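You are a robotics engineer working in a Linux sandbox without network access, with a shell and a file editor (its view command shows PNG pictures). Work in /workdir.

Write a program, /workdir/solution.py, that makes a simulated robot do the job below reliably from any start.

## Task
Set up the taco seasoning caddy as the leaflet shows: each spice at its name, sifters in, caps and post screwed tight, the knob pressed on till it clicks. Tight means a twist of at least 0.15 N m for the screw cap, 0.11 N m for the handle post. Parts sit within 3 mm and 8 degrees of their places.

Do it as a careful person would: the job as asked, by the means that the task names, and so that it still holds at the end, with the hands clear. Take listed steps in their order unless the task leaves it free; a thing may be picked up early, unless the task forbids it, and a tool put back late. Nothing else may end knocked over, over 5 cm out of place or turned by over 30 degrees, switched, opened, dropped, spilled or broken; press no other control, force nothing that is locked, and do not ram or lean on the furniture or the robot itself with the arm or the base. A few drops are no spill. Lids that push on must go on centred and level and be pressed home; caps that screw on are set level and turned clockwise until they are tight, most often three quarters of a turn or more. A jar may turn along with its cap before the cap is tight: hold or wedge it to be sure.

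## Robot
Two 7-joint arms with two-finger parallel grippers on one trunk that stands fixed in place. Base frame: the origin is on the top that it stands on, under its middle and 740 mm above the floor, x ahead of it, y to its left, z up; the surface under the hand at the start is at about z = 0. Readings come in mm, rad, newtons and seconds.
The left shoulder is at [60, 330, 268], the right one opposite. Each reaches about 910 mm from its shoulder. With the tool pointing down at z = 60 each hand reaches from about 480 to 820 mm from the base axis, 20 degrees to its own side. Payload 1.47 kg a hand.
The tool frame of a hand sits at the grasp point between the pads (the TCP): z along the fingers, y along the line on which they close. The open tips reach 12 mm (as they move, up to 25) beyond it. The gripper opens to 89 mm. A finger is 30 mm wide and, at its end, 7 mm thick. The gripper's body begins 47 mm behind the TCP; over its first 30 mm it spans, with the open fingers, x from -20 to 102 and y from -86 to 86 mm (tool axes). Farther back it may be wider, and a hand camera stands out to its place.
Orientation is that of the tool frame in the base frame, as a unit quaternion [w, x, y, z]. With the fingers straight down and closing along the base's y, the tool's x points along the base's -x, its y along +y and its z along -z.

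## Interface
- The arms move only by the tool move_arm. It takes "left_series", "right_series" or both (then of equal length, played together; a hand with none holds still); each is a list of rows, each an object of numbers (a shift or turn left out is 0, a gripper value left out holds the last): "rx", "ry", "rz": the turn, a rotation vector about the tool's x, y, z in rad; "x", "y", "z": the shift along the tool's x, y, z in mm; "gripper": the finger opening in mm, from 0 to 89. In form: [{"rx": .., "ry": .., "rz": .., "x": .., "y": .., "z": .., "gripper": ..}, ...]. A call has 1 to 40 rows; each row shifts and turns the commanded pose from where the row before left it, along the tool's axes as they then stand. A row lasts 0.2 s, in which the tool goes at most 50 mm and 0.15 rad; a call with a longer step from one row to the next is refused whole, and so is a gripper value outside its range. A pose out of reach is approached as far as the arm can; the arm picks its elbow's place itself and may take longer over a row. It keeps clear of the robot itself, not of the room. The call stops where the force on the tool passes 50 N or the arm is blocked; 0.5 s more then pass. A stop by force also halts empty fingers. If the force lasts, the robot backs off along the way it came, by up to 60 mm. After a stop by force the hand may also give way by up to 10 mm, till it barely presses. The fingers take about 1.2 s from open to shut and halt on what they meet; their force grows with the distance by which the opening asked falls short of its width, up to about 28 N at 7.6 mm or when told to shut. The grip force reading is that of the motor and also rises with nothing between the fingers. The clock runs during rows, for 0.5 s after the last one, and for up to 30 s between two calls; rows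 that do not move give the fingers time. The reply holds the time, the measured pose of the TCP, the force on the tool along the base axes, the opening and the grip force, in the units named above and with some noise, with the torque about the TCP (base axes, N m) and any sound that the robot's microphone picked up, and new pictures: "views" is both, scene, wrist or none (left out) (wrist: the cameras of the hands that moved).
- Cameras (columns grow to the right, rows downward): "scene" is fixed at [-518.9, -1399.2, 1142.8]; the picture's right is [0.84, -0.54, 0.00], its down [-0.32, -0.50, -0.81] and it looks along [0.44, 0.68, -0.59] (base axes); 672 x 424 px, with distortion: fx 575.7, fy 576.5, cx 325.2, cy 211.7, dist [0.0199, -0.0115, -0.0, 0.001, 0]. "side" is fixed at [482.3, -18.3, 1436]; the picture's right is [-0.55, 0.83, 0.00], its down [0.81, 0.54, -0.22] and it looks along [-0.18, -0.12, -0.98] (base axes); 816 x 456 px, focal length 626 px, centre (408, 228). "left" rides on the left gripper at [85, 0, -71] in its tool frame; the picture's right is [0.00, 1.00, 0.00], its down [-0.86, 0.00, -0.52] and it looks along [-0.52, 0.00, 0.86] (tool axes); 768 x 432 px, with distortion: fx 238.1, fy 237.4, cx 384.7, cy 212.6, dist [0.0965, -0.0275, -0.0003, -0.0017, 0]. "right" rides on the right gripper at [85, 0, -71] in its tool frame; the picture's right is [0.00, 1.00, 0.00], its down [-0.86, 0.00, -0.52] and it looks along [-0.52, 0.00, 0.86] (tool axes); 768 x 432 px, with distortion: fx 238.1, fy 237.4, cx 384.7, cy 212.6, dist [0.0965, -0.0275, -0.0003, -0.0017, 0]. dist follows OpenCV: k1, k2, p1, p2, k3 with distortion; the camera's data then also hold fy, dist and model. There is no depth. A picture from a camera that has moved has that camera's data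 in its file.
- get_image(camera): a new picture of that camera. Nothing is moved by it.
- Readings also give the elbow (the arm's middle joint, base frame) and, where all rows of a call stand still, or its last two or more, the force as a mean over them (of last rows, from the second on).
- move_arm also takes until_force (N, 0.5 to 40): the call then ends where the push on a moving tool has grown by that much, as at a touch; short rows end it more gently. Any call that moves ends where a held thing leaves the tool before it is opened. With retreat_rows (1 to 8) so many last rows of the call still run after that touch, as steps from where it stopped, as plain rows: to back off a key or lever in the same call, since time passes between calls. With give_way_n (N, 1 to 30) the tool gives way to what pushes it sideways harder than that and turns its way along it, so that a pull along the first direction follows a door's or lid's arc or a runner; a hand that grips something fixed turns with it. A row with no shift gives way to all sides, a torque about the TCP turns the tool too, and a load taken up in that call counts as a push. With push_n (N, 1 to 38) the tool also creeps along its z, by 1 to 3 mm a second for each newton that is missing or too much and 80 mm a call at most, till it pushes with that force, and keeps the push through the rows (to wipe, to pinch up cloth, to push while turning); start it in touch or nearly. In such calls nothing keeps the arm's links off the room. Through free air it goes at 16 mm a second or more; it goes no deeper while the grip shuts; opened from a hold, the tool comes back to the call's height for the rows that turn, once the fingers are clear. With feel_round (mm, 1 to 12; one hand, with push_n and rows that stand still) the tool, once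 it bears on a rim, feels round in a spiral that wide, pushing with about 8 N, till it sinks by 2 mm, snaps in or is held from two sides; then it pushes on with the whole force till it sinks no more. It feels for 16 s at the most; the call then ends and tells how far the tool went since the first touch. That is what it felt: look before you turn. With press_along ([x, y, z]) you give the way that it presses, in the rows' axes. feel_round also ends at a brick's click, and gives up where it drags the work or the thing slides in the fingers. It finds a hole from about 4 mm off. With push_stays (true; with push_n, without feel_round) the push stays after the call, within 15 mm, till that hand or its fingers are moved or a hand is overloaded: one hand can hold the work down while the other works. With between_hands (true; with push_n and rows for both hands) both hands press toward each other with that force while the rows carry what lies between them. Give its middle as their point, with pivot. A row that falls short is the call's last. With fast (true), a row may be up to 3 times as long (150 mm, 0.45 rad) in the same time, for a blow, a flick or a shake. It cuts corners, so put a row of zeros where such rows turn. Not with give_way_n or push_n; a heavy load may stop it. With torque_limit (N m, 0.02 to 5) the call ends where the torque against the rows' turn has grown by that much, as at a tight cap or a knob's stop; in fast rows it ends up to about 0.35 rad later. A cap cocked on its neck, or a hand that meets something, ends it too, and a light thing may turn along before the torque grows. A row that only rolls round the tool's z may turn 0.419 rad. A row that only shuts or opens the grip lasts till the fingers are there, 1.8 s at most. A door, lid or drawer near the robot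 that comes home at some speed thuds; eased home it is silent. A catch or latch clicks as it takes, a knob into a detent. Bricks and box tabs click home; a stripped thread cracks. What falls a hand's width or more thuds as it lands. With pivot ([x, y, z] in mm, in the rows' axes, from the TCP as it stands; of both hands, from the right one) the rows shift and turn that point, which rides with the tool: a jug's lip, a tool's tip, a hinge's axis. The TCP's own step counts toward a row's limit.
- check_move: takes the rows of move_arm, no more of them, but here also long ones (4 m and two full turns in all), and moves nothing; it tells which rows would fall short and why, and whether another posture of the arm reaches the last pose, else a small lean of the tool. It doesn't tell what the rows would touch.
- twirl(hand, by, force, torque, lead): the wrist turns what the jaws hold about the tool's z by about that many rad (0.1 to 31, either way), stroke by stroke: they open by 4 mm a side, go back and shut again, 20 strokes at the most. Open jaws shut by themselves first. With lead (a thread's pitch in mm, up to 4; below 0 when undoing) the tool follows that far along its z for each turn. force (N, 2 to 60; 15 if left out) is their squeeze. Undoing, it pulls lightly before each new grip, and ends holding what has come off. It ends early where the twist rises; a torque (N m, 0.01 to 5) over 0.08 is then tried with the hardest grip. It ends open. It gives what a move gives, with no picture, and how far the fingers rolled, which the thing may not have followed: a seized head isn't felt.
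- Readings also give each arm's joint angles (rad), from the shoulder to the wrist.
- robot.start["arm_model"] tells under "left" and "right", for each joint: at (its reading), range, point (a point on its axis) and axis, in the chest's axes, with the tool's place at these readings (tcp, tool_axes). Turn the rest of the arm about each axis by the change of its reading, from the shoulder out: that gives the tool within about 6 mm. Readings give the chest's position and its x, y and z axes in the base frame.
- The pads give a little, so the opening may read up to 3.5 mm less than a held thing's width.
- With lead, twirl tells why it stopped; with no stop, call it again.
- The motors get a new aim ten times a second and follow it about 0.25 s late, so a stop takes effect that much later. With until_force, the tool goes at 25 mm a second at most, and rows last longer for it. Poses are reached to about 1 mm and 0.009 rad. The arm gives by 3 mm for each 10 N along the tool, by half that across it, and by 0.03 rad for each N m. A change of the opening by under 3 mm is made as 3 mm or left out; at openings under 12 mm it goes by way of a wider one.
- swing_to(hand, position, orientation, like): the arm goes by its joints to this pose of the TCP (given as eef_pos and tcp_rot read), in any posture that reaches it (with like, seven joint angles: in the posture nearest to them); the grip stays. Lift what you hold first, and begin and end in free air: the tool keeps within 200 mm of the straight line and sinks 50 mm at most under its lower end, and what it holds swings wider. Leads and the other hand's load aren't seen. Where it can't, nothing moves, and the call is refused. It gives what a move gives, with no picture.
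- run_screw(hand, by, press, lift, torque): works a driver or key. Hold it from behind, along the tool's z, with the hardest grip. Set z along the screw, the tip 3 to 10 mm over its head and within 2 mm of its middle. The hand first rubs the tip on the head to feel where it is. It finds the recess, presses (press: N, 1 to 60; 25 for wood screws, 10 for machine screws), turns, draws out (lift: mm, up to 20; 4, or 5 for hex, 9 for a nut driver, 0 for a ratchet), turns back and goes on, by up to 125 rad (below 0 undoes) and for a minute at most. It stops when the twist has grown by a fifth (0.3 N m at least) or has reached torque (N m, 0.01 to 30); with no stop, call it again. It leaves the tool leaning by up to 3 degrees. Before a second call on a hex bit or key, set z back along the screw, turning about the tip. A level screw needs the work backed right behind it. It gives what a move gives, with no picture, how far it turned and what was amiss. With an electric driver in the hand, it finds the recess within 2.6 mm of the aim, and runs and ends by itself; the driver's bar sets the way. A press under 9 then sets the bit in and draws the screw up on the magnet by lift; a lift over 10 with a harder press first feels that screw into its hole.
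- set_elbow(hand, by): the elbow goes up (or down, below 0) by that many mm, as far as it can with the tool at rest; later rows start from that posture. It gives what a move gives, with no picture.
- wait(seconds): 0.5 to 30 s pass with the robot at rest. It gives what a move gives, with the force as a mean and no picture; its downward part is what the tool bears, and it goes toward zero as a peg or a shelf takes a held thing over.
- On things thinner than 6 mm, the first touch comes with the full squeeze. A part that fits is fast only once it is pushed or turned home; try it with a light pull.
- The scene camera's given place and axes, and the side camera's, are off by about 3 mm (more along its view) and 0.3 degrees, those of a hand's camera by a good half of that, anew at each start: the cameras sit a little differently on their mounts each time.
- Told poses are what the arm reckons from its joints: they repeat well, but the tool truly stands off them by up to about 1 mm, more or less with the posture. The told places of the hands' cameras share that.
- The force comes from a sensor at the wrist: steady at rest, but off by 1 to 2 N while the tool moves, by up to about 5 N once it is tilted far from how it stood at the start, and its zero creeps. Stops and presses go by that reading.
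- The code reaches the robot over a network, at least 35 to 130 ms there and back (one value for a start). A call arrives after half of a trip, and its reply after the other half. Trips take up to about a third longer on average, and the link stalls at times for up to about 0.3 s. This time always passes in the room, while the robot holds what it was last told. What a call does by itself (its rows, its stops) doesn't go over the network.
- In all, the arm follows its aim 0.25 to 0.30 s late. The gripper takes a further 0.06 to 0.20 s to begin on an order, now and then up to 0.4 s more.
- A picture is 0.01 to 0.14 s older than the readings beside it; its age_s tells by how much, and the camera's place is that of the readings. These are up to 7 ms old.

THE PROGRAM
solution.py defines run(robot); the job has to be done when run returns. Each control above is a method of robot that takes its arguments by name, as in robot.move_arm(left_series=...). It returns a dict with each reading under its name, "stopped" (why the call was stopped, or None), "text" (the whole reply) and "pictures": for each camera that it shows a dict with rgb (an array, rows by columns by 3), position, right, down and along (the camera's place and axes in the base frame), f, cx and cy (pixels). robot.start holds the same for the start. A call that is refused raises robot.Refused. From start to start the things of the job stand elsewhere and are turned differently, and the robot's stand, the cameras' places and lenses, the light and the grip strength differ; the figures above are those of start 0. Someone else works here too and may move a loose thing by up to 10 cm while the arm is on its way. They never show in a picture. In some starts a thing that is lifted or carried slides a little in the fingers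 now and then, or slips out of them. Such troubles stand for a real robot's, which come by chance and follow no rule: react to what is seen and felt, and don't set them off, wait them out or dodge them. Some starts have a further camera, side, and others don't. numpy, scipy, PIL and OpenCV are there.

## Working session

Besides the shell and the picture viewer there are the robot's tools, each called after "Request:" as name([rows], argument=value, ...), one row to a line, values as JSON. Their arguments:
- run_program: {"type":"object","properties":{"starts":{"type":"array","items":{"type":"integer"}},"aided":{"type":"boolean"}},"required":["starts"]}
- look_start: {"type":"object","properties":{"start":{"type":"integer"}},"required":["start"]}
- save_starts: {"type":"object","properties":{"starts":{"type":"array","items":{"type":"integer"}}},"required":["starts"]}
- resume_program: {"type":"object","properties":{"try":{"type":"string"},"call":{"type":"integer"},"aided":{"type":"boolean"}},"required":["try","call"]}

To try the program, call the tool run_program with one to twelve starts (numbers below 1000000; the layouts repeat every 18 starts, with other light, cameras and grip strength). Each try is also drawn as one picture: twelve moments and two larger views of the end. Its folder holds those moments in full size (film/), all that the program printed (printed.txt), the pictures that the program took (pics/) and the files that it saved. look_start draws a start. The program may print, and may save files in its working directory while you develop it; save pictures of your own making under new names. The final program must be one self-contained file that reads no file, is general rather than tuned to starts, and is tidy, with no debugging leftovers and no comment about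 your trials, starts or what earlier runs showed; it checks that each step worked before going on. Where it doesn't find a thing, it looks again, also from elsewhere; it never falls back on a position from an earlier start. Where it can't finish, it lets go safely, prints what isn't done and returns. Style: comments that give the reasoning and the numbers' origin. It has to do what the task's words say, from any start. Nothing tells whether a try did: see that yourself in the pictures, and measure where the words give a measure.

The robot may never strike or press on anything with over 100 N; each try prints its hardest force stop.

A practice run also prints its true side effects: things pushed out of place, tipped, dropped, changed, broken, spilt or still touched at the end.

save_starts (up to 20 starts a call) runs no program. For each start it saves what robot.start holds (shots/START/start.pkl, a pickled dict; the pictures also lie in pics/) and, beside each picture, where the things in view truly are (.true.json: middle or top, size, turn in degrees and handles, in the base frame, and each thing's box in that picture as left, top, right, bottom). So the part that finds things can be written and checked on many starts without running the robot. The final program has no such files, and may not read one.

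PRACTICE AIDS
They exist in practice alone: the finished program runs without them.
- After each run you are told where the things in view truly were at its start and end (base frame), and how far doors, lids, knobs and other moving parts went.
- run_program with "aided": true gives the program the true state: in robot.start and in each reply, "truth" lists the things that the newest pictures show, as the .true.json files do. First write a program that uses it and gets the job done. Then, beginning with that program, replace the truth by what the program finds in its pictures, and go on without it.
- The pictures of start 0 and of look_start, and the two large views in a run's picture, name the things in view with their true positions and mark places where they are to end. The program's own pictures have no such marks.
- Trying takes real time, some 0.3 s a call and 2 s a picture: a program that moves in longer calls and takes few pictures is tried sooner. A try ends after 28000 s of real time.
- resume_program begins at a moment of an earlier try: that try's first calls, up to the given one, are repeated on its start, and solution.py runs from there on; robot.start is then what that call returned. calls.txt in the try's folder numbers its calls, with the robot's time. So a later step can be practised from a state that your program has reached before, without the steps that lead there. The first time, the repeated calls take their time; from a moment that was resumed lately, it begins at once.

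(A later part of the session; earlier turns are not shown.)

```bash
cd /workdir && cat src/00_head.py src/10_edges.py src/15_models.py
```

```text
"""Sets up the taco seasoning caddy.

Lengths are in mm, angles in rad (unless written in degrees), forces in N, all in the base frame.
"""
import contextlib
import functools
import itertools

import cv2
import numpy as np
from PIL import Image, ImageDraw, ImageFont
from scipy.optimize import linear_sum_assignment
from scipy.spatial.transform import Rotation

UP = np.array([0.0, 0.0, 1.0])
DEG = np.pi / 180


# ---------------------------------------------------------------- geometry

def turn(vector):
    """The rotation matrix (or stack of them) for a rotation vector."""
    return Rotation.from_rotvec(np.array(vector, float)).as_matrix()


def turn_vector(matrix):
    return Rotation.from_matrix(matrix).as_rotvec()


def about_z(angle):
    return turn(np.multiply.outer(angle, UP))


def norm(v):
    return np.linalg.norm(v, axis=-1)


def unit(v):
    return v / np.maximum(norm(v), 1e-9)[..., None]


def wrap(angle):
    return (angle + np.pi) % (2 * np.pi) - np.pi


def bearing(v):
    return np.arctan2(v[1], v[0])


def pose(p=(0, 0, 0), R=np.eye(3)):
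    """A 4 x 4 pose."""
    T = np.eye(4)
    T[:3, :3], T[:3, 3] = R, p
    return T


def apply(T, points):
    return np.asarray(points) @ T[:3, :3].T + T[:3, 3]


def shifted(T, by):
    return pose(T[:3, 3] + by, T[:3, :3])


def tilt(T):
    """The angle between a pose's z and the vertical."""
    return np.arccos(np.clip(T[2, 2], -1, 1))


def angle_between(A, B):
    """How far a pose (or each of a stack) is turned against another."""
    return np.arccos(np.clip(((A[..., :3, :3] * B[:3, :3]).sum((-1, -2)) - 1) / 2, -1, 1))


def grid(*axes):
    return np.stack(np.meshgrid(*axes, indexing='ij'), -1).reshape(-1, len(axes))


def circle(radius, n=24, centre=(0, 0)):
    a = np.arange(n) * 2 * np.pi / n
    return radius * np.c_[np.cos(a), np.sin(a)] + centre


def oblong(half_x, half_y, radius=0.0, n=1):
    """A counter-clockwise rectangle; each corner is rounded with n straight pieces."""
    corners = []
    for k, (sx, sy) in enumerate(((1, 1), (-1, 1), (-1, -1), (1, -1))):
        a = (k + np.linspace(0, 1, n + 1 if radius else 1)) * np.pi / 2
        corners.append(np.c_[sx * (half_x - radius) + radius * np.cos(a), sy * (half_y - radius) + radius * np.sin(a)])
    return np.vstack(corners)


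def at_height(outline, z):
    return np.c_[outline, np.full(len(outline), z)]


# ---------------------------------------------------------------- edge models
# A model is a table with a row for each short piece of edge: its middle (0:3), its direction times
# its length (3:6), the normals of the faces to its left (6:9) and right (9:12), and then how it
# looks: weight and contrast as an outline (12, 13) and as an inner edge (14, 15). Contrast is +1
# where the thing (or the left face) is the darker side, -1 where it is the lighter, 0 if unknown.

def pieces(start, end, left, right, looks, spacing):
    rows = []
    for a, b, l, r in zip(*np.broadcast_arrays(start, end, left, right)):
        n = max(1, round(norm(b - a) / spacing))
        rows += [np.r_[a + (b - a) * (i + 0.5) / n, (b - a) / n, l, r, looks] for i in range(n)]
    return np.array(rows)


def prism(outline, bottom, top, tone=0, weights=(1, 1, 1), inner=(0, 0, 0), spacing=7):
    """The edges of an upright prism; weights and inner go with its (bottom rim, sides, top rim)."""
    low, high = at_height(outline, bottom), at_height(outline, top)
    out = np.cross(unit(np.roll(low, -1, 0) - low), UP)
    ends = ((low, np.roll(low, -1, 0), out, -UP), (low, high, np.roll(out, 1, 0), out),
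            (high, np.roll(high, -1, 0), UP, out))
    return np.vstack([pieces(*e, (w, tone, i, 0), spacing) for e, w, i in zip(ends, weights, inner) if w or i])


def marking(outline, z, tone, weight=1.0, spacing=7):
    """The border of a darker (+1) or lighter (-1) patch on a face that looks up."""
    p = at_height(outline, z)
    return pieces(p, np.roll(p, -1, 0), UP, UP, (0, 0, weight, tone), spacing)


def placed(model, T):
    rows = model.copy()
    rows[:, :12] = (model[:, :12].reshape(-1, 3) @ T[:3, :3].T).reshape(-1, 12)
    rows[:, :3] += T[:3, 3]
    return rows


# ---------------------------------------------------------------- the things (measured on the product)
# A part's frame has its origin in the middle of its foot, z up its axis. The caddy's origin lies on
# the table under its stud, x towards a pocket.

FLOOR = 22.0            # height of the pockets' floor
MAT = 7.0               # thickness of the two mats
POCKETS = [pose(R=about_z(k * 72 * DEG)) @ pose((66, 0, FLOOR)) for k in range(5)]


def caddy_model():
    pocket = np.vstack([prism(oblong(24.8, 24.8, 6.5, 2), 0, 16, 1, (1, 0, 1), spacing=12),
                        prism(oblong(21.8, 21.8, 4, 2)[::-1], 0, 16, 1, (1, 0, 1), spacing=12),
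                        marking(oblong(8, 29) + (36, 0), 0, -1, spacing=12)])
    return np.vstack([placed(pocket, T) for T in POCKETS] + [marking(circle(115, 48), FLOOR, 0, 0.5, 20)])


def jar_model():
    """Clear glass: what shows is the body as far up as the spice goes, the mouth and the four labels."""
    label = marking(oblong(14.15, 6.6), 21.0, -1, 2, 5)
    on_face = pose((0, 0, 40.2), turn((90 * DEG, 0, 0)))
    return np.vstack([prism(oblong(20.5, 20.5, 6, 2), 0.3, 57.5, 0, (1, 1, 0), (0.3, 0, 0)), marking(circle(15.2, 16), 82.5, 0, 0.5),
                      prism(oblong(19.6, 19.6, 4, 2), 0, 57.5, 0, (0, 0, 0.7), (0, 0, 0.7))]
                     + [placed(label, pose(R=about_z(k * 90 * DEG)) @ on_face) for k in range(4)])


def jar_skin():
    """The spice shows from above, and on each side below the label."""
    side = grid((19,), (-8, 8), (14, 24), (1,), (0,), (0,)).reshape(-1, 3)
    return np.vstack([grid((-8, 0, 8), (-8, 0, 8), (56,), (0,), (0,), (1,))]
                     + [(side @ about_z(k * 90 * DEG)).reshape(-1, 6) for k in range(4)])


def underside(radius, z, tone):
    """A ring on a face that looks down."""
    return placed(marking(circle(radius, 20), -z, tone), FLIPPED)


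def sifter_model():
    """A flange with a hole in its middle, on a hollow plug. The plug shows only from 27 degrees or more
    off the axis, which is put in by tipping the normals at its rim downwards."""
    plug = prism(circle(14.4), 0, 7.5, -1, (0.7, 0.7, 0), (1, 0, 0))
    plug[:24, 8] = -0.5
    return np.vstack([prism(circle(17.25), 7.5, 13.7, 0, (0.7, 0.7, 1), (0.5, 0, 0.5)), plug,
                      marking(circle(1.75, 6), 13.7, 1), underside(10.2, 0, 1)])


class Kind:
    """One kind of part.

    Its looks: model; tints, its colours as Shot.tint gives them; skin, the points at which to read
    them, each with the way it faces (zero: any way); clear, the least edge support of a true find.
    Its grasp: width between the pads; pinch, the height on it that they close on; depth, how far
    the tips go past that; lean, the most the tool may lean against its axis when it is put in.
    Its seat, as heights of its foot over the table: rim, where it stops if it misses; rest, where
    it stops if it goes in, give or take slack; home, where it ends.
    Its thread: lead, and torque, 1.6 times the task's, which covers the sensor's error."""

    def __init__(self, name, count, outline, height, skin, tints, **more):
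        self.name, self.count, self.outline, self.height, self.tints = name, count, outline, height, np.array(tints)
        self.radius, self.square = outline[:, 0].max(), name == 'shaker'
        self.flat = height < 2 * self.radius
        self.skin = np.pad(skin, ((0, 0), (0, 6 - skin.shape[1])))
        self.hull = np.vstack([at_height(outline, 0), at_height(outline, height)])
        self.middle = np.array([0, 0, height / 2])
        self.__dict__.update(more)


FLIPPED = pose(R=turn((np.pi, 0, 0)))
CADDY = caddy_model()
# The leaflet is a tent card, 418 wide; its face rises 300 mm at 62 degrees from its foot, the origin.
LEAFLET_HULL = np.array([(x, y, z) for y in (-209, 209) for x, z in ((0, 0), (141, 265), (195, 0))], float)
LEAFLET_FACE = pose(R=turn((0, -62 * DEG, 0))) @ pose((150, 0, 0))
LEAFLET = placed(marking(oblong(150, 209), 0, -1, spacing=15), LEAFLET_FACE)
MATS = {1: (130, 115), -1: (135, 115)}  # half sizes of the white mat, on the left, and of the blue one
SPICES = dict(CHILLI=(-0.57, 0.72, 0.26), PAPRIKA=(-0.37, 0.44, 0.68), CUMIN=(-0.49, 0.02, 0.15),
              GARLIC=(0.41, -0.21, -0.43), OREGANO=(-0.31, -0.37, 0.09))

SHAKER = Kind('shaker', 5, oblong(21, 21, 5), 82, jar_skin(), list(SPICES.values()), model=jar_model(), clear=0.18,
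              width=42, pinch=48, depth=10, lean=40 * DEG, rim=38, rest=22, home=22, slack=7)
SIFTER = Kind('sifter', 5, circle(17.2, 12), 13.5, at_height(circle(13, 9), 11), [(0.65, -0.25, -0.68)],
              model=sifter_model(), clear=0.28,
              width=33.5, pinch=10, depth=5, lean=40 * DEG, rim=104, rest=100.5, home=96.5, slack=2)
CAP = Kind('cap', 5, circle(21.5, 12), 23, at_height(circle(11, 9), 12), [(-1.3, -0.2, -0.59)],
           model=np.vstack([prism(circle(21.4), 0.3, 23, 1, inner=(0, 0, 0.3)), underside(18.5, 0, 1)]), clear=0.36,
           width=42.5, pinch=13, depth=7, lean=45 * DEG, rim=108, rest=95.7, home=90, slack=4, torque=0.25, lead=3)
POST = Kind('post', 1, circle(11, 12), 137, grid((0,), (0,), np.linspace(20, 115, 9)), [(-0.27, 0.05, 0.41)],
            model=np.vstack([prism(circle(10.9, 16), 0.5, 126.5, 0, (2, 1, 1), spacing=14),
                             prism(circle(4.8, 12), 127, 136.5, 0, (0, 1, 1), (0, 0, 1))]), clear=0.3,
            width=22, pinch=100, depth=17, lean=15 * DEG, rim=36.4, rest=26, home=22, slack=4, torque=0.18, lead=1.25)
# In the hand, the post's sides run along the fingers and say nothing; its shoulder and pin do.
POST_TOP = np.vstack([prism(circle(10.9), 120, 126.5, 0, (0, 0, 0), (0, 0, 1), 3), prism(circle(4.9, 16), 129, 135, 0, (0, 1, 0)),
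                      prism(circle(3.3, 16), 136, 138, 0, (0, 0, 0), (0, 0, 1.5), 3)])
KNOB = Kind('knob', 1, circle(18, 12), 24, at_height(circle(10, 9), 12), [(-0.62, 0.99, 0.55)],
            model=np.vstack([prism(circle(18), 0, 24, 0), underside(5, 0, 1)]), clear=0.36,
            width=36, pinch=13, depth=6, lean=40 * DEG, rim=159, rest=148.2, home=147, slack=4)
KINDS = (SHAKER, SIFTER, CAP, POST, KNOB)
```

```bash
cd /workdir && ./build.sh dev && cat dev.py devexp.py && cat src/20_shot.py src/30_find.py
```

```text
# ================================================================ DEV ONLY
import sys, time, pickle, traceback, os, functools
_real_run = run
_st = dict(n=0, truth=None, job=None, t=0, pics=0)
np.set_printoptions(suppress=True, linewidth=220, precision=1)
def L(*a): print(f"[{_st['n']} {_st['t']:.0f}s]", *a, flush=True)
class _Logged:
    def __init__(s, r): s.r = r; s.start = r.start; s.Refused = r.Refused
    def __getattr__(s, name):
        def f(**kw):
            _st['n'] += 1
            try: rep = getattr(s.r, name)(**kw)
            except s.r.Refused as e:
                L('REFUSED', name, e, kw.get('position'), kw.get('like')); raise
            if name == 'get_image':
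                _st['truth'] = rep.get('truth'); _st['pics'] += 1
                h = kw['camera']; p = dict(rep['pictures'][h]); p['rgb'] = cv2.imencode('.png', p['rgb'], [cv2.IMWRITE_PNG_COMPRESSION, 1])[1]
                job = _st['job']; arm = job.left if h == 'left' else job.right
                p.update(solids=[[q.__dict__ for q in l] for l in (job.room.fixed, job.room.mats.values())], leaflet=job.room.leaflet, joints=arm.joints, hand=h, tool=arm.tool, opening=arm.opening, truth=rep.get('truth'), mount=arm.camera.mount, wood=arm.camera.wood, caddy=job.room.caddy,
                         held=arm.held and (arm.held[0].name, arm.held[1]), parts=[(q.kind.name, q.name, q.T, q in job.room.mounted) for q in job.room.parts])
                pickle.dump(p, open(f"s{_st['n']:04d}.pkl", 'wb'))
                return rep
            _st['t'] = rep['t']
            h = kw.get('hand') or ('left' if 'left_series' in kw else 'right')
            extra = [l for l in rep['text'].split('\n') if not l.startswith(('t:', 'left_', 'right_', 'chest', 'left joints', 'right joints'))]
            extra = ' '.join(extra).replace("the force on the tool changed by as much as was asked; the commanded pose now lies on the row's line, as far along as the tool got", 'TOUCH')
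            opts = {k: v for k, v in kw.items() if k not in ('left_series', 'right_series', 'hand', 'position', 'orientation', 'like')}
            n = len(kw.get(h + '_series', []))
            L('   .', h[0], name[:5], n or '', opts or '', rep[h + '_eef_pos'], 'F', rep[h + '_wrist_force'], 'w', rep[h + '_gripper_width'], 'j3,7', rep[h + '_joint angles'][2::4], extra)
            return rep
        return f
def _near(part):
    key = {'shaker': 'shaker', 'sifter': 'sifter', 'cap': 'cap', 'post': 'post'}.get(part.kind.name)
    c = [t for t in (_st['truth'] or []) if key and key in t['name']]
    if not c: return ''
    t = min(c, key=lambda t: norm(part.centre - t['centre']))
    return f"err {part.centre - t['centre']} {t['name'].split()[0]} tilt {t['tilt']}"
def _hook(cls, name, after):
    old = getattr(cls, name)
    def new(self, *a, **k):
        t0 = time.process_time()
        try: r = old(self, *a, **k)
        except Trouble as e:
            if not getattr(e, 'told', 0): L('TROUBLE in', name, e); e.told = 1
            raise
        dt = time.process_time() - t0
        msg = after(self, r, *a, **k)
        if msg: L(name, msg, f'({dt:.1f}s)' if dt > 1 else '')
        return r
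    setattr(cls, name, new)
def _c(room): return f'{room.caddy[:2, 3].round(2).tolist()} {bearing(room.caddy[:, 0]) / DEG:.2f}'
def _plan(p): return None if p is None else f"at {p[0][:3, 3]} yaw {bearing(p[0][:, 0]) / DEG:.0f} slant {180 - tilt(p[0]) / DEG:.0f} play {p[1]} straight {p[2]}"
_hook(Scout, 'refit', lambda s, r, part, model, shots: f"{part.name} {part.centre} tilt {tilt(part.T) / DEG:.1f} q {part.quality:.2f} last {support(model, part.T[None], shots[-1:])[0][0]:.2f} {_near(part)}"
      + (f' tints {(part.tints(shots) * 100).round()}' if part.kind is SHAKER else ''))
_hook(Scout, 'follow_caddy', lambda s, r, shots: f"{r} {_c(s.room)} q {support(CADDY, s.room.caddy[None], shots)[0][0]:.2f}")
_hook(Scout, 'calibrate', lambda s, r, arm, angles: f"{arm.name} {_c(s.room)} q {support(CADDY, s.room.caddy[None], r)[0][0]:.2f} {arm.camera.mount[:3, 3]}")
_hook(Scout, 'take_stock', lambda s, r, shots, kinds, sides: ' '.join(f"{p.name[:4]}{p.centre.round().astype(int).tolist()}/{tilt(p.T) / DEG:.0f}/r{p.rating:.0f}".replace(' ', '') for p in s.room.parts if p.kind in kinds and p not in s.room.mounted) + '.')
_hook(Scout, 'find_furniture', lambda s, r, shots: f'{r}')
_hook(Planner, 'shove', lambda s, r, arm, part: f'{part.name} {r and (r[0][:3, 3], r[1])}')
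_hook(Job, 'choose', lambda s, r, *a: f"== {r[0].name}: {r[1].name} {r[1].centre} {r[2].name} {_plan(r[3])}" if r else 'NONE')
_hook(Worker, 'take_hold', lambda s, r, part: f"{part.name} foot {s.arm.held[1][:3, 3]} lean {lean_of(s.arm.held[1]) / DEG:.1f}")
_hook(Worker, 'check_hold', lambda s, r, shot: f"foot {s.arm.held[1][:3, 3]} q {support(s.arm.held[0].kind.model, s.arm.held[0].T[None], [shot])[0][0]:.2f} {_near(s.arm.held[0])}")
_hook(Worker, 'insert', lambda s, r, slot: f"{slot.kind.name} foot at {s.foot() - slot.seats(slot.kind.rest)[0][:3, 3]}")
_old_best = best_fit
def best_fit(kind, model, seeds, shots, *a, **k):
    p = _old_best(kind, model, seeds, shots, *a, **k)
    f = sys._getframe(1)
    if f.f_code.co_name == 'sitting':
        L('seat', f.f_back.f_code.co_name, f.f_back.f_back.f_code.co_name, kind.name, 'off', (p.T - f.f_locals['there'])[:3, 3], f'tilt {tilt(p.T) / DEG:.1f} q {p.quality:.2f} rating {p.rating:.1f} n {len(shots)}', _near(p))
    return p
for _n in ('pick', 'press', 'screw', 'carry', 'inspect', 'fasten', 'free_hand'): _hook(Worker, _n, lambda *a, **k: None)
for _n in ('look_again', 'advance', 'survey', 'search_all', 'leave'): _hook(Job, _n, lambda *a, **k: None)
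_old_read = read_pockets
def read_pockets(c, shots):
    r = _old_read(c, shots); L('read_pockets', [round(bearing((c @ POCKETS[k])[:, 0]) / DEG / 36) % 10 for k in r[0].values()] == [5, 9, 7, 1, 3], round(r[1], 2)); return r
_old_init = Job.__init__
def _init(self, robot): _st['job'] = self; _old_init(self, robot)
Job.__init__ = _init
def _traced(f):
    def g(self):
        try: return f(self)
        except Trouble: raise
        except Exception: traceback.print_exc(file=sys.stdout); raise
    return g
def run(robot):
    out = sys.stdout; sys.stdout = open('log.txt', 'w'); t0 = time.time()
    for _n in ('run', 'leave'): setattr(Job, _n, _traced(getattr(Job, _n)))
    try: _real_run(_Logged(robot))
    except BaseException: traceback.print_exc(file=sys.stdout)
    L('END', f'cpu {time.process_time():.0f} real {time.time() - t0:.0f} pics {_st["pics"]} MB {__import__("resource").getrusage(0).ru_maxrss // 1024}')
    sys.stdout.flush(); sys.stdout = out
    lines = open('log.txt').read().split('\n')
    print(' | '.join(l[:90] for l in lines[-3:]), 'troubles', sum('TROUBLE' in l for l in lines))

if os.path.exists('/workdir/devexp.py'): exec(open('/workdir/devexp.py').read())
# starts 3000-3999: the whole job, with parts let go at random points of their way
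_k = int(os.getcwd().split('start')[-1])
_rng = np.random.default_rng(_k)
if 3000 <= _k < 4000:
    _ins, _mv = Worker.insert, Arm.move
    def _insert(self, slot):
        self.arm.drop = _rng.random() < (0.45 if slot.kind in (POST, KNOB) else 0.22) and not getattr(slot, 'dropped', 0)
        slot.dropped = getattr(slot, 'dropped', 0) + self.arm.drop
        try: return _ins(self, slot)
        finally: self.arm.drop = False
    def _move(self, *way, **k):
        if not getattr(self, 'drop', False): return _mv(self, *way, **k)
        self.drop = False; rows = self.rows(way, 35)[:40]
        i = min(int(_rng.uniform(0.25, 1) * len(rows)), len(rows) - 1); part = self.held[0]
        i = max(i - 1, 0); rows[i]['gripper'] = float(part.kind.width + 8); self.held = None
        self.play(rows[:i + 2]); self.aim = self.tool; self.shut = False
        L('DROPPED', part.name, f'row {i}/{len(rows)}', self.tool[:3, 3])
        raise Trouble('dev drop')
    Worker.insert, Arm.move = _insert, _move

# ---------------------------------------------------------------- pictures and model fitting

def sample(image, uv):
    """Bilinear look-up at any array of pixel positions; zero outside the picture."""
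    flat = np.float32(uv).reshape(-1, 2)
    rows = -(-len(flat) // 1024)
    padded = np.resize(flat, (rows, 1024, 2)) if rows > 1 else flat[None]
    out = cv2.remap(image, padded, None, cv2.INTER_LINEAR)
    return out.reshape(-1, *image.shape[2:])[:len(flat)].reshape(*uv.shape[:-1], *image.shape[2:])


def finger_reach(opening):
    """How far the tips stand beyond the TCP: 12 mm when open, more as their 55 mm links swing in."""
    return np.sqrt(55.0 ** 2 - (opening / 2 - 9.0) ** 2) - 30.0


class Camera:
    """What is learnt about one hand camera: how it really sits on its mount, and its colour cast."""

    def __init__(self):
        self.mount = np.eye(4)
        self.wood = None


class Shot:
    """One undistorted picture of a hand camera, with its edge maps."""

    def __init__(self, picture, camera, tool, opening):
        self.camera, self.tool = camera, tool
        self.f = np.array([picture['f'], picture.get('fy', picture['f'])], np.float32)
        self.centre = np.array([picture['cx'], picture['cy']], np.float32)
        K = np.array([[self.f[0], 0, self.centre[0]], [0, self.f[1], self.centre[1]], [0, 0, 1.0]])
        size = picture['rgb'].shape[1::-1]
        maps = cv2.initUndistortRectifyMap(K, np.array(picture.get('dist', [0] * 5), float), None, K, size, cv2.CV_32FC1)
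        self.rgb = cv2.remap(picture['rgb'], *maps, cv2.INTER_CUBIC, borderMode=cv2.BORDER_REPLICATE)
        R = Rotation.from_matrix([picture['right'], picture['down'], picture['along']]).as_matrix()
        self.told = pose(-R @ np.array(picture['position'], float), R)
        self.soft = cv2.GaussianBlur(self.rgb, (0, 0), 1.2)
        self.levels = self.edge_maps()
        self.clear = self.beside_gripper(opening) & (maps[0] > 2) & (maps[0] < size[0] - 3) \
            & (maps[1] > 2) & (maps[1] < size[1] - 3)
        self.hide([])

    @property
    def view(self):
        """Takes base coordinates to camera coordinates."""
        return self.camera.mount @ self.told

    @property
    def eye(self):
        return np.linalg.inv(self.view)[:3, 3]

    def pixels(self, points):
        q = apply(self.view, points)
        return q[..., :2] / np.maximum(q[..., 2:], 1) * self.f + self.centre

    def edge_maps(self):
        """Per pixel: the brightness gradient, and the colour gradient with its angle doubled (which
        drops its sign). Both are divided by their neighbourhood's strongest, so that faint and strong
        edges count alike whatever the exposure. Three coarser levels serve the wide searches."""
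        smooth = cv2.GaussianBlur(np.float32(self.rgb), (0, 0), 0.8)
        # Shadows change brightness and not hue, so the two hue channels count more.
        mixed = cv2.transform(smooth, np.array([[0.33, 0.34, 0.33], [0.7, -0.7, 0], [0.3, 0.3, -0.6]]))
        gx, gy = (cv2.Sobel(mixed, -1, dx, 1 - dx, scale=0.125) for dx in (1, 0))
        total = np.ones((1, 3))
        cos2, sin2 = cv2.transform(gx * gx - gy * gy, total), cv2.transform(2 * gx * gy, total)
        strength = np.sqrt(cv2.magnitude(cos2, sin2)) + 1e-3
        # The floor is the grain and the wood's figure: 0.8 grey levels a pixel, plus 2.5 %.
        scale = cv2.blur(cv2.dilate(strength, np.ones((5, 5))) + 0.025 * mixed[..., 0], (3, 3)) + 0.8
        level = cv2.merge([gx[..., 0] / scale, gy[..., 0] / scale, cos2 / strength / scale, sin2 / strength / scale])
        levels = [np.int16(level * 1000)]
        for _ in range(3):
            level = cv2.pyrDown(level)
            # Thin edges fade as they spread; the gain brings them back to full strength.
            levels.append(np.int16(level * 1000 * 1.5 ** len(levels)))
        return levels

    def beside_gripper(self, opening):
        mask = np.ones(self.rgb.shape[:2], np.uint8)
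        half, tip = opening / 2, finger_reach(opening)
        finger = grid((-16, 16), (half - 0.5, half + 13), (tip + 1, tip - 50))
        links = grid((-13, 13), (half + 5, half + 26), (tip - 36, tip - 50))
        links = np.vstack([links, grid((-15, 15), (30, 58 + half / 2), (-50,))])
        body = grid((-20, 36), (-62, 62), (-53, -62))
        for points in (finger, finger * (1, -1, 1), links, links * (1, -1, 1), body):
            self.fill(mask, apply(self.tool, points), 0)
        return cv2.erode(mask, np.ones((9, 5))) > 0

    def fill(self, image, points, value):
        uv = np.int32(np.clip(self.pixels(points), -4000, 4000).round())
        cv2.fillConvexPoly(image, cv2.convexHull(uv), value)

    def hide(self, hulls):
        """Notes how far one can see at each pixel, given the corner points of things in the way."""
        depth = np.full(self.clear.shape, 5000, np.int16)
        far = [apply(self.view, h)[:, 2] for h in hulls]
        for i in np.argsort([-z.mean() for z in far]):
            if far[i].min() > 10:
                self.fill(depth, hulls[i], int(far[i].mean()))
        self.depth = depth * self.clear

    def in_field(self, points, radius):
        q = apply(self.view, points)
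        return (np.abs(q[..., :2]) < q[..., 2:] * self.centre / self.f + 1.5 * radius).all(-1)

    def sees(self, uv, depth):
        h, w = self.depth.shape
        u, v = np.clip(uv[..., 0], 0, w - 1).astype(int), np.clip(uv[..., 1], 0, h - 1).astype(int)
        return (depth > 20) & (depth < self.depth[v, u])

    def tint(self, points):
        """The colour at these points as (brightness, red over green, yellow over blue), in logarithms
        and relative to the table's wood, which takes out the exposure and the cast. NaN where hidden."""
        uv = self.pixels(points)
        f = np.log((sample(self.soft, uv) + 8.0) / (self.camera.wood + 8))
        f = f @ np.array([[1 / 3, 1, 0.5], [1 / 3, -1, 0.5], [1 / 3, 0, -1]])
        return np.where(self.sees(uv, apply(self.view, points)[..., 2])[..., None], f, np.nan)

    def project(self, model, T):
        """The model's pieces for a stack of model-to-camera poses: pixel, normal, weight, contrast."""
        model, R, t = np.float32(model), np.float32(T[:, :3, :3]), np.float32(T[:, None, :3, 3])
        eye = -(t @ R)[:, 0]
        left, right = (eye @ n.T > (n * model[:, :3]).sum(1) for n in (model[:, 6:9], model[:, 9:12]))
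        q, d = model[:, :3] @ R.transpose(0, 2, 1) + t, model[:, 3:6] @ R.transpose(0, 2, 1)
        z = np.maximum(q[..., 2:], 1)
        uv = q[..., :2] / z
        along = (d[..., :2] - uv * d[..., 2:]) * (self.f / z)
        length = np.hypot(along[..., 0], along[..., 1]) + 1e-6
        normal = np.stack([-along[..., 1] / length, along[..., 0] / length], -1)
        uv = uv * self.f + self.centre
        both = left & right
        weight = ((left ^ right) * model[:, 12] + both * model[:, 14]) * length * self.sees(uv, z[..., 0])
        return uv, normal, weight, (np.float32(left) - right) * model[:, 13] + both * model[:, 15]

    def response(self, uv, normal, contrast, level=0):
        """How well the picture shows such an edge there, from -1 to 1."""
        m = sample(self.levels[level], uv / 2 ** level) * np.float32(0.001)
        nx, ny = normal[..., 0], normal[..., 1]
        return np.where(contrast != 0, contrast * (m[..., 0] * nx + m[..., 1] * ny),
                        m[..., 2] * (nx * nx - ny * ny) + m[..., 3] * 2 * nx * ny)


def support(model, poses, shots, level=0):
    """For each pose: the mean response along the model's visible edges, and the root of their length
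    in pixels. The first says how well it fits; the product of the two, how sure that is."""
    total, length = np.zeros(len(poses)), np.zeros(len(poses))
    for shot in shots:
        T = shot.view @ poses
        near = np.flatnonzero(shot.in_field(poses[:, :3, 3], norm(model[:, :3]).max()))
        for i in np.array_split(near, len(near) // 600 + 1) if len(near) else []:
            uv, normal, weight, contrast = shot.project(model, T[i])
            total[i] += (weight * shot.response(uv, normal, contrast, level)).sum(1)
            length[i] += weight.sum(1)
    # 30 pixels of doubt keep a pose of which hardly anything shows from scoring well.
    return total / (length + 30), np.sqrt(length)


def fit(model, T, shots, spread, reaches=(4, 3, 2, 1.5, 1, 1), pivot=0.0, axes=np.eye(3)):
    """Pulls the model onto the nearest edges in the shots, by Gauss-Newton steps.

    spread says how far the pose may be off: 3 shifts, 3 turns (along the given axes, about the
    point at the height pivot on the model's z), and optionally 6 more for the camera's mount.
    A zero holds that freedom fast. reaches are the search ranges of the rounds, in pixels.
    Returns the pose and the change of the mount."""
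    spread = np.r_[spread, np.zeros(12 - len(spread))]
    free = np.eye(12)[spread > 0] * spread[spread > 0, None]
    centre = apply(T, (0, 0, pivot))

    def poses(x):
        d = x @ free
        moves, mounts = np.tile(np.eye(4), (2, len(d), 1, 1))
        moves[:, :3, :3], mounts[:, :3, :3] = turn(d[:, 3:6] @ axes.T), turn(d[:, 9:])
        moves[:, :3, 3], mounts[:, :3, 3] = centre - moves[:, :3, :3] @ centre + d[:, :3] @ axes.T, d[:, 6:9]
        return moves @ T, mounts

    x, nudge = np.zeros(len(free)), 0.02
    for reach in reaches:
        things, mounts = poses(x + nudge * np.eye(len(x) + 1, len(x), -1))
        offsets = np.float32(np.linspace(-1, 1, 17) * (1.5 * reach + 0.5))
        H, g = np.eye(len(x)), -x
        for shot in shots:
            uv, normal, weight, contrast = shot.project(model, mounts @ shot.view @ things)
            on = weight[0] > 0
            if not on.any():
                continue
            uv, normal, weight, contrast = uv[:, on], normal[0, on], weight[0, on], contrast[0, on]
            J = ((uv[1:] - uv[0]) * normal).sum(-1).T / nudge
            profile = shot.response(uv[0, :, None] + offsets[:, None] * normal[:, None], normal[:, None], contrast[:, None])
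            rows = np.arange(len(profile))
            k = np.clip((profile * np.exp(-0.3 * (offsets / reach) ** 2)).argmax(1), 1, len(offsets) - 2)
            a, b, c = profile[rows, k - 1], profile[rows, k], profile[rows, k + 1]
            miss = offsets[k] + (offsets[1] - offsets[0]) * np.clip((c - a) / np.maximum(4 * b - 2 * a - 2 * c, 1e-3), -1, 1)
            # One independent measure for each 10 pixels of clear edge, good to half the reach.
            w = 0.4 * weight * np.maximum(b - 0.1, 0) / (reach ** 2 + 2 * miss ** 2)
            H, g = H + J.T @ (J * w[:, None]), g + J.T @ (w * miss)
        x = x + np.linalg.solve(H, g)
    things, mounts = poses(x[None])
    return things[0], mounts[0]


# ---------------------------------------------------------------- finding things

def learn_wood(camera, shots):
    """The table is the commonest brown thing in a survey; its colour is the reference for all others."""
    r, g, b = np.vstack([s.rgb[::4, ::4][s.clear[::4, ::4]] for s in shots]).T.astype(float)
    brown = (r > g) & (g > b) & (b < 0.6 * r) & (r > 50)
    camera.wood = np.median(np.c_[r, g, b][brown], 0)


def likeness(kind, points, shots, facing=np.zeros(3)):
    """From 0 to 1, how well each set of points (second last axis) has each of the kind's tints.
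    Shade mostly moves brightness; a hue scatters the more, the stronger it is."""
    scatter = (0.55, 0.12, 0.3) + np.abs(kind.tints) * (0, 0.2, 0.3)
    total, seen = 0.0, 0.0
    for shot in shots:
        match = np.exp(-0.5 * (((shot.tint(points)[..., None, :] - kind.tints) / scatter) ** 2).sum(-1))
        # Near pictures say more than far ones, and glass mirrors the room when seen at a slant.
        sight = shot.eye - points
        square = np.where(facing.any(-1), np.maximum((unit(sight) * facing).sum(-1) - 0.3, 0), 1)
        weight = np.isfinite(match) * (square / np.maximum(norm(sight), 150) ** 2)[..., None]
        total, seen = total + (np.nan_to_num(match) * weight).sum(-2), seen + weight.sum(-2)
    return total / (seen + 1e-6)


def attitudes(kind, tilts):
    """The ways a part can rest at these tilts (degrees) on a top at height 0, with its middle over the origin."""
    ways = []
    for angle in tilts:
        if angle % 180:
            yaws = range(0, 360, 10 if kind is POST else 20)
        else:
            yaws = range(0, 90, 15) if kind.square else (0,)
        ways += [about_z(yaw * DEG) @ turn((0, angle * DEG, 0)) for yaw in yaws]
    return np.array([pose(-R @ kind.middle * (1, 1, 0) - UP * (kind.hull @ R[2]).min(), R) for R in ways])


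class Part:
    def __init__(self, kind, T):
        self.kind, self.T = kind, T
        self.name = kind.name
        self.rating = self.quality = 0.0
        self.kept = False       # set aside by the robot, and not to be searched for

    @property
    def centre(self):
        return apply(self.T, self.kind.middle)

    @property
    def hull(self):
        return apply(self.T, self.kind.hull)

    def tints(self, shots):
        skin = self.kind.skin
        return likeness(self.kind, apply(self.T, skin[:, :3]), shots, skin[:, 3:] @ self.T[:3, :3].T)


def best_fit(kind, model, seeds, shots, reaches=(4, 3, 2, 1.5, 1, 1), lean=0.15):
    """Fits the model from each seed and returns the best supported result as a part."""
    spread = (4, 4, 4, lean, lean, 0.15 * kind.square)
    fits = np.array([fit(model, T, shots, spread, reaches, kind.height / 2, T[:3, :3])[0] for T in seeds])
    mean, root = support(model, fits, shots)
    i = np.argmax(mean * root)
    part = Part(kind, fits[i])
    part.quality = mean[i]
    part.rating = mean[i] * root[i] * np.sqrt(part.tints(shots).max())
    return part


def search(kind, places, shots, tilts):
    """Looks for parts resting at the given places (x, y, height of the top there). Colour picks the
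    places worth trying, the blurred edges rank them, and the ten best are fitted in full."""
    ways = attitudes(kind, tilts)
    inside = np.c_[circle(kind.radius / 2, 3), [apply(ways[0], kind.middle)[2]] * 3]
    places = places[likeness(kind, places[:, None] + inside, shots).max(-1) > 0.15]
    poses = np.zeros((0, 4, 4))
    for way in ways:
        there = np.tile(way, (len(places), 1, 1))
        there[:, :3, 3] += places
        if len(ways) * len(places) > 8000:      # a seventh of the edges does for a first sifting
            there = there[np.argsort(-np.prod(support(kind.model[::7], there, shots, 1), 0))[:8000 // len(ways)]]
        poses = np.concatenate([poses, there])
    score = np.prod(support(kind.model, poses, shots, 1), 0)
    centres = poses[:, :3, :3] @ kind.middle + poses[:, :3, 3]
    found = []
    while len(found) < 10 and (score > 1).any():
        near = norm(centres - centres[score.argmax()]) < max(kind.radius, 17)
        rivals = np.flatnonzero(near)[np.argsort(-score[near])[:5]]
        found.append(best_fit(kind, kind.model, poses[rivals], shots))
        score[near] = 0
    return found


def overlap(a, b):
    """Whether two finds cannot both be real, because their axes come too near each other."""
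    axes = [apply(p.T, p.kind.middle + np.outer(np.linspace(-1, 1, 9), UP) * max(p.kind.height / 2 - p.kind.radius, 0)) for p in (a, b)]
    return norm(axes[0][:, None] - axes[1]).min() < 0.75 * (a.kind.radius + b.kind.radius)


def lie_alike(a, b):
    """Whether two finds differ by no more than a far picture's error."""
    return norm(a.centre - b.centre) < 5 and a.T[:3, 2] @ b.T[:3, 2] > np.cos(12 * DEG)


def find(kind, places, shots, known):
    """The parts of a kind that the shots show, best first, apart from known ones."""
    # Standing; lying, also with one end up (a sifter on flange and plug, the post on a rim); leaning; upside down.
    lying = {SIFTER: (90, 67), POST: (90, 80, 100)}.get(kind, (90,))
    groups = [(0,), lying, (22, 45)] + ([(180, 157, 135)] if kind.flat else [])
    tried = []
    for tilts in groups:
        tried += search(kind, places, shots, tilts)
        found = []
        for part in sorted(tried, key=lambda p: -p.rating):
            # A flat part on its edge shows little outline; the right colour makes up for some of that.
            least = kind.clear * (0.8 if kind.flat and part.rating > 6.5 else 1)
            if part.rating > 4 and part.quality > least and not any(overlap(part, o) for o in [*found, *known]):
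                found.append(part)
        # A tall part that fits very well as it stands cannot be anything else.
        if not kind.flat and sum(p.quality > 1.7 * kind.clear for p in found) + sum(p.kind is kind for p in known) >= kind.count:
            break
    return found


def name_shakers(found, shots, taken=()):
    """Gives each spice that is still wanted the candidate that suits it best, all taken together."""
    merit = np.array([p.rating * p.tints(shots) / p.tints(shots).max() for p in found]).reshape(-1, len(SPICES))
    merit[:, [spice in taken for spice in SPICES]] = 0
    named = []
    for i, k in zip(*linear_sum_assignment(-np.log(np.maximum(merit, 3)))):
        if merit[i, k] > 3:
            found[i].name = list(SPICES)[k]
            named.append(found[i])
    return named


def flat_poses(xyyaw):
    poses = np.tile(np.eye(4), (len(xyyaw), 1, 1))
    poses[:, :2, 3], poses[:, :3, :3] = xyyaw[:, :2], about_z(xyyaw[:, 2])
    return poses


def find_standing(model, xyyaw, shots):
    """The best pose of a large thing that stands on the table, and its support."""
    poses = flat_poses(xyyaw)
    best = np.argsort(-np.prod(support(model[::len(model) // 60], poses, shots, 2), 0))[:8]
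    fits = np.array([fit(model, T, shots, (8, 8, 0, 0, 0, 0.1), (6, 4, 3, 2, 1))[0] for T in poses[best]])
    mean, root = support(model, fits, shots)
    return fits[np.argmax(mean * root)], mean[np.argmax(mean * root)]


def reads_as(grey, word):
    """How well dark lettering, three pixels to the mm, matches the word in plain bold capitals."""
    font = ImageFont.load_default(60)
    sheet = Image.new('L', (500, 100))
    ImageDraw.Draw(sheet).text((10, 10), word, 255, font, stroke_width=2, stroke_fill=255)
    letters = np.float32(sheet.crop(sheet.getbbox()))

    def strokes(image):
        return cv2.GaussianBlur(image, (0, 0), 1.5) - cv2.GaussianBlur(image, (0, 0), 6)

    # The words fill 46 to 54 mm of the label's 58; a capital is about 0.95 as wide as it is high.
    sizes = [(w, round(w / len(word) / aspect)) for w in range(138, 163, 3) for aspect in (0.8, 0.95)]
    patterns = (np.pad(cv2.resize(letters, size, interpolation=cv2.INTER_AREA), 3) for size in sizes)
    return max(cv2.matchTemplate(-strokes(grey), strokes(p), cv2.TM_CCOEFF_NORMED).max() for p in patterns)


def read_pockets(caddy, shots):
    """Reads the label on the rim before each pocket. Returns each spice's pocket number, and by
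    how much this reading beats the next best one."""
    match = np.zeros((5, 5))
    # The label's middle lies 36 mm out from the pocket's, and the letters' feet point outwards.
    on_label = grid(36 + np.arange(-24, 25) / 3, np.arange(-87, 88) / 3, (0,))
    for k, pocket in enumerate(POCKETS):
        T = caddy @ pocket
        points = apply(T, on_label)
        # The pocket's wall hides the label from a camera on its inner side.
        usable = [s for s in shots if s.sees(s.pixels(points), 50).all()]
        if usable:
            shot = max(usable, key=lambda s: unit(s.eye - points.mean(0)) @ (T[:3, 0] + UP))
            grey = np.float32(sample(shot.rgb, shot.pixels(points)).mean(-1).reshape(49, -1))
            match[:, k] = [reads_as(grey, word) for word in SPICES]
    orders = np.array(list(itertools.permutations(range(5))))
    totals = match[np.arange(5), orders].sum(1)
    second, best = np.argsort(totals)[-2:]
    return dict(zip(SPICES, orders[best])), totals[best] - totals[second]
```

```bash
cd /workdir && cat src/40_arm.py src/50_room.py
```

```text
# ---------------------------------------------------------------- the arms

class Trouble(Exception):
    """A step did not go as meant; the step above it looks again and tries anew."""


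class NoWay(Trouble):
    """A move was not begun."""


class FellShort(Trouble):
    """The robot ended a move early, to keep clear of itself or at the end of its reach."""


class Lost(Trouble):
    """A part that is still needed cannot be found, or cannot be got at."""


DOWN = np.diag([1.0, -1.0, -1.0])       # fingers down, the camera on the side of +x


def pointing(p, yaw, lean=0.0):
    """A tool pose with the camera on the side of that bearing; a positive lean lifts the camera."""
    return pose(p, about_z(yaw) @ DOWN @ turn((0, lean, 0)))


def yaw_of(T):
    """The yaw of a tool pose, whatever its lean."""
    return np.arctan2(T[1, 0] + T[0, 1], T[0, 0] - T[1, 1])


def backed(T, by):
    return T @ pose((0, 0, -by))


class Arm:
    def __init__(self, robot, name, readings):
        self.robot, self.name, self.readings = robot, name, readings
        self.side = 1 if name == 'left' else -1
        self.camera = Camera()
        self.held = None            # (part, its pose in the tool frame)
        self.pinched = 0.0          # the opening when it was taken
        self.slipped = None         # the same pair, after a slip
        self.heard = ''             # the replies' texts, kept for the sounds in them
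        self.aim = self.tool        # rows count from the commanded pose, so it is kept track of
        model = robot.start['arm_model'][name]
        chest = pose(robot.start['chest position'], np.array(robot.start['chest axes']).T)
        self.rest, self.limits = np.array(model['at']), np.array(model['range'])
        self.points, self.axes = apply(chest, model['point']), unit(np.array(model['axis']) @ chest[:3, :3].T)
        self.rest_tool = chest @ pose(model['tcp'], np.array(model['tool_axes']).T)
        self.base = self.points[0, :2]
        self.sense = np.sign(self.axes[0, 2])       # 1 if a clockwise turn of the hand, seen from above, raises the last joint

    @property
    def tool(self):
        w, x, y, z = self.readings[self.name + '_tcp_rot']
        return pose(self.readings[self.name + '_eef_pos'], Rotation.from_quat((x, y, z, w)).as_matrix())

    @property
    def opening(self):
        return self.readings[self.name + '_gripper_width']

    @property
    def joints(self):
        return np.array(self.readings[self.name + '_joint angles'])

    def forward(self, joints):
        """The tool's pose, and each joint's point and axis."""
        T, points, axes = np.eye(4), [], []
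        for R, point, axis in zip(turn(self.axes * (joints - self.rest)[:, None]), self.points, self.axes):
            points.append(T[:3, :3] @ point + T[:3, 3])
            axes.append(T[:3, :3] @ axis)
            T = T @ pose(point - R @ point, R)
        return T @ self.rest_tool, np.array(points), np.array(axes)

    def solve(self, T, joints=None, roll=2.6):
        """Joint angles for a pose with the elbow straight up, or None if it is not well within reach.
        In rows the arm shifts its elbow and so its last joint by some 0.4 rad, and swings about
        when that joint meets its end at 3.05: hence the limit on the roll."""
        fresh = joints is None
        if fresh:
            heading = bearing(apply(T, (0, 0, -200))[:2] - self.base)
            joints = (self.sense * heading, -0.1, 0, 2, 0, 1.2, self.sense * wrap(heading - yaw_of(T)))
        joints, used = np.array(joints, float), [0, 1, 3, 4, 5, 6]
        for _ in range(25):
            now, points, axes = self.forward(joints)
            error = np.r_[(T[:3, 3] - now[:3, 3]) / 300, turn_vector(T[:3, :3] @ now[:3, :3].T)]
            if np.abs(error).max() < 1e-3:
                break
            J = np.r_[np.cross(axes, now[:3, 3] - points).T / 300, axes.T][:, used]
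            step = J.T @ np.linalg.solve(J @ J.T + 1e-4 * np.eye(6), error)
            joints[used] += step * min(1, 0.5 / np.abs(step).max())
        else:
            return None
        if fresh:
            joints[6] = wrap(joints[6])
        # A goal must leave more to spare than a pose on the way.
        spare = 0.12 if fresh else 0.01
        inside = (joints > self.limits[:, 0] + spare).all() and (joints < self.limits[:, 1] - spare).all()
        # Not stretched out (fourth joint), and the wrist not straight (sixth), where it would whip round.
        bent = joints[3] > 0.6 + spare and joints[5] > 0.17 + spare
        # The robot lets no wrist or hand come within some 190 mm of the other arm's foot and shoulder.
        apart = norm(np.vstack([points[4:], T[:3, 3]])[:, :2] - self.base * (1, -1)).min() > 215
        return joints if inside and bent and apart and abs(joints[6]) < roll else None

    def call(self, control, **arguments):
        try:
            reply = getattr(self.robot, control)(**arguments)
        except self.robot.Refused as refusal:
            raise NoWay(f'{control} was refused: {refusal}') from None
        self.readings.update(reply)
        self.heard += reply['text']
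        # Fingers that have closed further have lost the part, or hold it only by its neck.
        if self.held and ('left the tool' in (reply['stopped'] or '') or self.opening < self.pinched - 4):
            self.aim, self.slipped, self.held = self.tool, self.held, None
            raise Trouble(f'the {self.slipped[0].name} slipped in the fingers')
        return reply

    def rows(self, waypoints, step):
        """Straight rows from the commanded pose through the waypoints, within a row's 0.15 rad."""
        rows, now = [], self.aim
        for T in waypoints:
            shift, spin = T[:3, 3] - now[:3, 3], turn_vector(now[:3, :3].T @ T[:3, :3])
            n = int(max(norm(shift) / step, norm(spin) / 0.145)) + 1
            for i in range(n):
                R = now[:3, :3] @ turn(spin * i / n)
                rows.append(dict(zip(('x', 'y', 'z', 'rx', 'ry', 'rz'), (np.r_[R.T @ shift, spin] / n).tolist())))
            now = T
        return rows

    def play(self, rows, **options):
        return self.call('move_arm', **{self.name + '_series': rows}, **options)

    def move(self, *waypoints, step=35, opening=None):
        """Through free air."""
        rows = self.rows(waypoints, step)
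        if opening is not None:
            rows[0]['gripper'] = float(opening)
        for i in range(0, len(rows), 40):
            reply = self.play(rows[i:i + 40])
            if reply['stopped']:
                self.aim = self.tool
                raise Trouble(reply['stopped'])
            if 'out of reach' in reply['text']:
                break
        self.arrive(waypoints[-1])

    def rise(self, by):
        """Straight up, as far as the arm can."""
        with contextlib.suppress(FellShort):
            self.move(shifted(self.aim, by * UP), step=12)

    def arrive(self, goal):
        """Poses are reached to 1 mm and 0.009 rad; a greater miss means that the count was off."""
        miss = np.linalg.inv(goal) @ self.tool
        far, turned = norm(miss[:3, 3]), norm(turn_vector(miss[:3, :3]))
        self.aim = goal if far < 1.8 and turned < 0.014 else self.tool
        if far > 12 or turned > 0.1:
            raise FellShort(f'the {self.name} hand fell {far:.0f} mm short')

    def feel(self, shift, force):
        """Goes straight until it has gone all the way or meets that force; tells whether it touched."""
        start, way = self.aim, unit(shift)
        touched = bool(self.play(self.rows([shifted(start, shift)], max(5, norm(shift) / 39)), until_force=force)['stopped'])
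        self.aim = shifted(start, way * ((self.tool - start)[:3, 3] @ way) if touched else shift)
        return touched

    def push(self, rows, force, **options):
        """Plays the rows while pressing straight down, however the hand leans."""
        self.play(rows, push_n=force, press_along=(-self.aim[2, :3]).tolist(), **options)

    def ease(self, force):
        """Takes a push off again. The arm bends under a load, so that the commanded pose runs on by a
        good 0.5 mm for each newton; easing off on the spot brings the two together without dragging."""
        self.push([{}] * (4 + int(force / 6)), 2, give_way_n=1)
        self.aim = self.tool

    def swing(self, T, joints):
        x, y, z, w = Rotation.from_matrix(T[:3, :3]).as_quat().tolist()
        stopped = self.call('swing_to', hand=self.name, position=T[:3, 3].tolist(), orientation=[w, x, y, z],
                            like=joints.tolist())['stopped']
        if stopped:
            self.aim = self.tool
            raise Trouble(stopped)
        self.arrive(T)

    def grip(self, opening):
        self.play([{'gripper': float(opening)}])

    def hold(self, part, grasp):
        self.held, self.pinched = (part, grasp), self.opening

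    def look(self):
        picture = self.robot.get_image(camera=self.name)['pictures'][self.name]
        return Shot(picture, self.camera, self.tool, self.opening)


# ---------------------------------------------------------------- what is in the way

class Solid:
    """A box whose upright edges are rounded; with radius = half width it is a cylinder."""

    def __init__(self, T, half_x, half_y, bottom, top, radius=0.0):
        self.inverse = np.linalg.inv(T @ pose((0, 0, (bottom + top) / 2)))
        self.half, self.radius = np.array([half_x, half_y, (top - bottom) / 2]), radius

    def distance(self, points):
        q = np.abs(apply(self.inverse, points)) - self.half
        x, y, z = q[..., 0] + self.radius, q[..., 1] + self.radius, q[..., 2]
        side = np.hypot(np.maximum(x, 0), np.maximum(y, 0)) + np.minimum(np.maximum(x, y), 0) - self.radius
        return np.hypot(np.maximum(side, 0), np.maximum(z, 0)) + np.minimum(np.maximum(side, z), 0)


def cylinder(T, radius, bottom, top):
    return Solid(T, radius, radius, bottom, top, radius)


def solids_of(part):
    if part.kind is SHAKER:
        return [Solid(part.T, 21, 21, 0, 65, 5), cylinder(part.T, 17.3, 60, 82)]
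    if part.kind is SIFTER:
        return [cylinder(part.T, 14, 0, 8), cylinder(part.T, 17.2, 7.5, 13.5)]
    return [cylinder(part.T, part.kind.radius, 0, part.kind.height)]


def finger_balls(opening):
    """The fingers as rows of (x, y, z, radius) in the tool frame: 30 wide, 7 thick at the tip, then 12."""
    half, tip, across = opening / 2, finger_reach(opening), np.linspace(-15, 15, 5)
    finger = np.vstack([grid(across, (half, half + 7), (tip,), (0,)),
                        grid(across, (half, half + 12), tip - np.array([8, 20, 34]), (0,))])
    return np.vstack([finger, finger * (1, -1, 1, 1)])


def body_balls(opening):
    """The rest of the hand, with about 5 mm to spare all round."""
    half, tip = opening / 2, finger_reach(opening)
    links = np.array([(0, half + 18, tip - 50, 16), (0, half + 27, tip - 68, 18), (0, 46 + half / 2, -66, 22)])
    return np.vstack([links, links * (1, -1, 1, 1),
                      grid((-12, 12), (-36, -12, 12, 36), (-72, -100), (29,)),      # housing
                      grid((55, 86), (-8, 8), (-74,), (27,)),                       # camera on its bracket
                      grid((-56,), (-12, 12), (-118, -148), (27,)),                 # box on the wrist
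                      grid((0,), (0,), (-140, -190, -240, -280), (55,))])           # wrist


def hand_balls(opening):
    return np.vstack([finger_balls(opening), body_balls(opening)])


def clearance(balls, poses, solids):
    """For each tool pose, the least distance between the balls and the solids (at most 60)."""
    poses = np.reshape(poses, (-1, 4, 4))
    points = balls[:, :3] @ poses[:, :3, :3].transpose(0, 2, 1) + poses[:, None, :3, 3]
    least = np.full(len(poses), 60.0)
    span = (norm(balls[:, :3]) + balls[:, 3]).max()
    for solid in solids:
        near = solid.distance(poses[:, :3, 3]) < span + least
        if near.any():
            least[near] = np.minimum(least[near], (solid.distance(points[near]) - balls[:, 3]).min(1))
    return least


class Room:
    """Where everything stands, as far as it has been seen."""

    def __init__(self, arms):
        # Each arm's foot, first link and shoulder (which the robot gives a wide berth), and the trunk's pole.
        self.fixed = [cylinder(pose((*arm.base, 0)), *sizes) for arm in arms for sizes in ((64, 0, 14), (52, 0, 330), (80, 200, 350))]
        self.fixed.append(Solid(np.eye(4), 75, 60, 0, 900, 45))
        self.caddy, self.leaflet = None, None
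        self.mats, self.parts = {}, []      # the mats go by side: 1 is left, -1 right
        self.pegs = []          # the little peg that the post is parked on
        self.mounted = {}       # part: its pose in the caddy's frame

    def add_leaflet(self, T):
        """The card stands against the wall, under a shelf that comes as far forward as its foot."""
        self.leaflet = T
        self.fixed += [Solid(T @ LEAFLET_FACE, 150, 211, -150, 2), Solid(T @ pose((395, 0, 0)), 200, 2000, -100, 1500),
                       Solid(T @ pose((200, 0, 0)), 215, 2000, 585, 1500)]

    def move_caddy(self, T):
        self.caddy = T
        for part, local in self.mounted.items():
            part.T = T @ local

    def loose(self, kind):
        return [part for part in self.parts if part.kind is kind and part not in self.mounted]

    def strays(self, kind):
        """The loose parts that have fallen onto the caddy, in the way of the work."""
        return [part for part in self.loose(kind) if norm(part.centre[:2] - self.caddy[:2, 3]) < 110]

    def ground(self):
        """What parts may rest on, and fingertips may come within a millimetre of."""
        solids = [Solid(np.eye(4), 3000, 3000, -500, 0), *self.mats.values()]
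        if self.caddy is not None:
            solids.append(cylinder(self.caddy, 115, -50, FLOOR))
        return solids

    def things(self, but=()):
        solids = self.fixed + self.pegs + [s for part in self.parts if part not in but for s in solids_of(part)]
        if self.caddy is not None:
            solids += [Solid(self.caddy @ T, 24.8, 24.8, -5, 16, 6) for T in POCKETS] + [cylinder(self.caddy, 4, 0, 36)]
        return solids

    def height(self, xy):
        """The height of the ground at these places."""
        points = at_height(np.reshape(xy, (-1, 2)), 1.0)
        return np.max([(s.distance(points) < 0) * (s.half[2] - s.inverse[2, 3]) for s in self.ground()[1:]]
                      + [np.zeros(len(points))], 0)

    def places(self, centre, half_x, half_y, step=5):
        """A grid of places on the ground, less those inside the robot, the leaflet or the wall."""
        xy = grid(np.arange(-half_x, half_x, step), np.arange(-half_y, half_y, step)) + centre[:2]
        places = np.c_[xy, self.height(xy)]
        return places[np.min([s.distance(places + 5 * UP) for s in self.fixed], 0) > 3]

    def perches(self):
        """Places above the caddy's floor where a part may have come to rest: the pockets' walls, the shakers."""
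        xy = grid(*[np.arange(-100, 101, 5)] * 2)
        tops = [apply(p.T, at_height(xy[norm(xy) < 21], p.kind.height)) for p in self.mounted]
        return np.vstack([apply(self.caddy, at_height(xy[norm(xy) < 101], FLOOR + 14))] + tops)

    def blinds(self, but=()):
        """The corners of what may hide a part from a camera."""
        hulls = [part.hull for part in self.parts if part not in but]
        return hulls + ([] if self.leaflet is None else [apply(self.leaflet, LEAFLET_HULL)])
```

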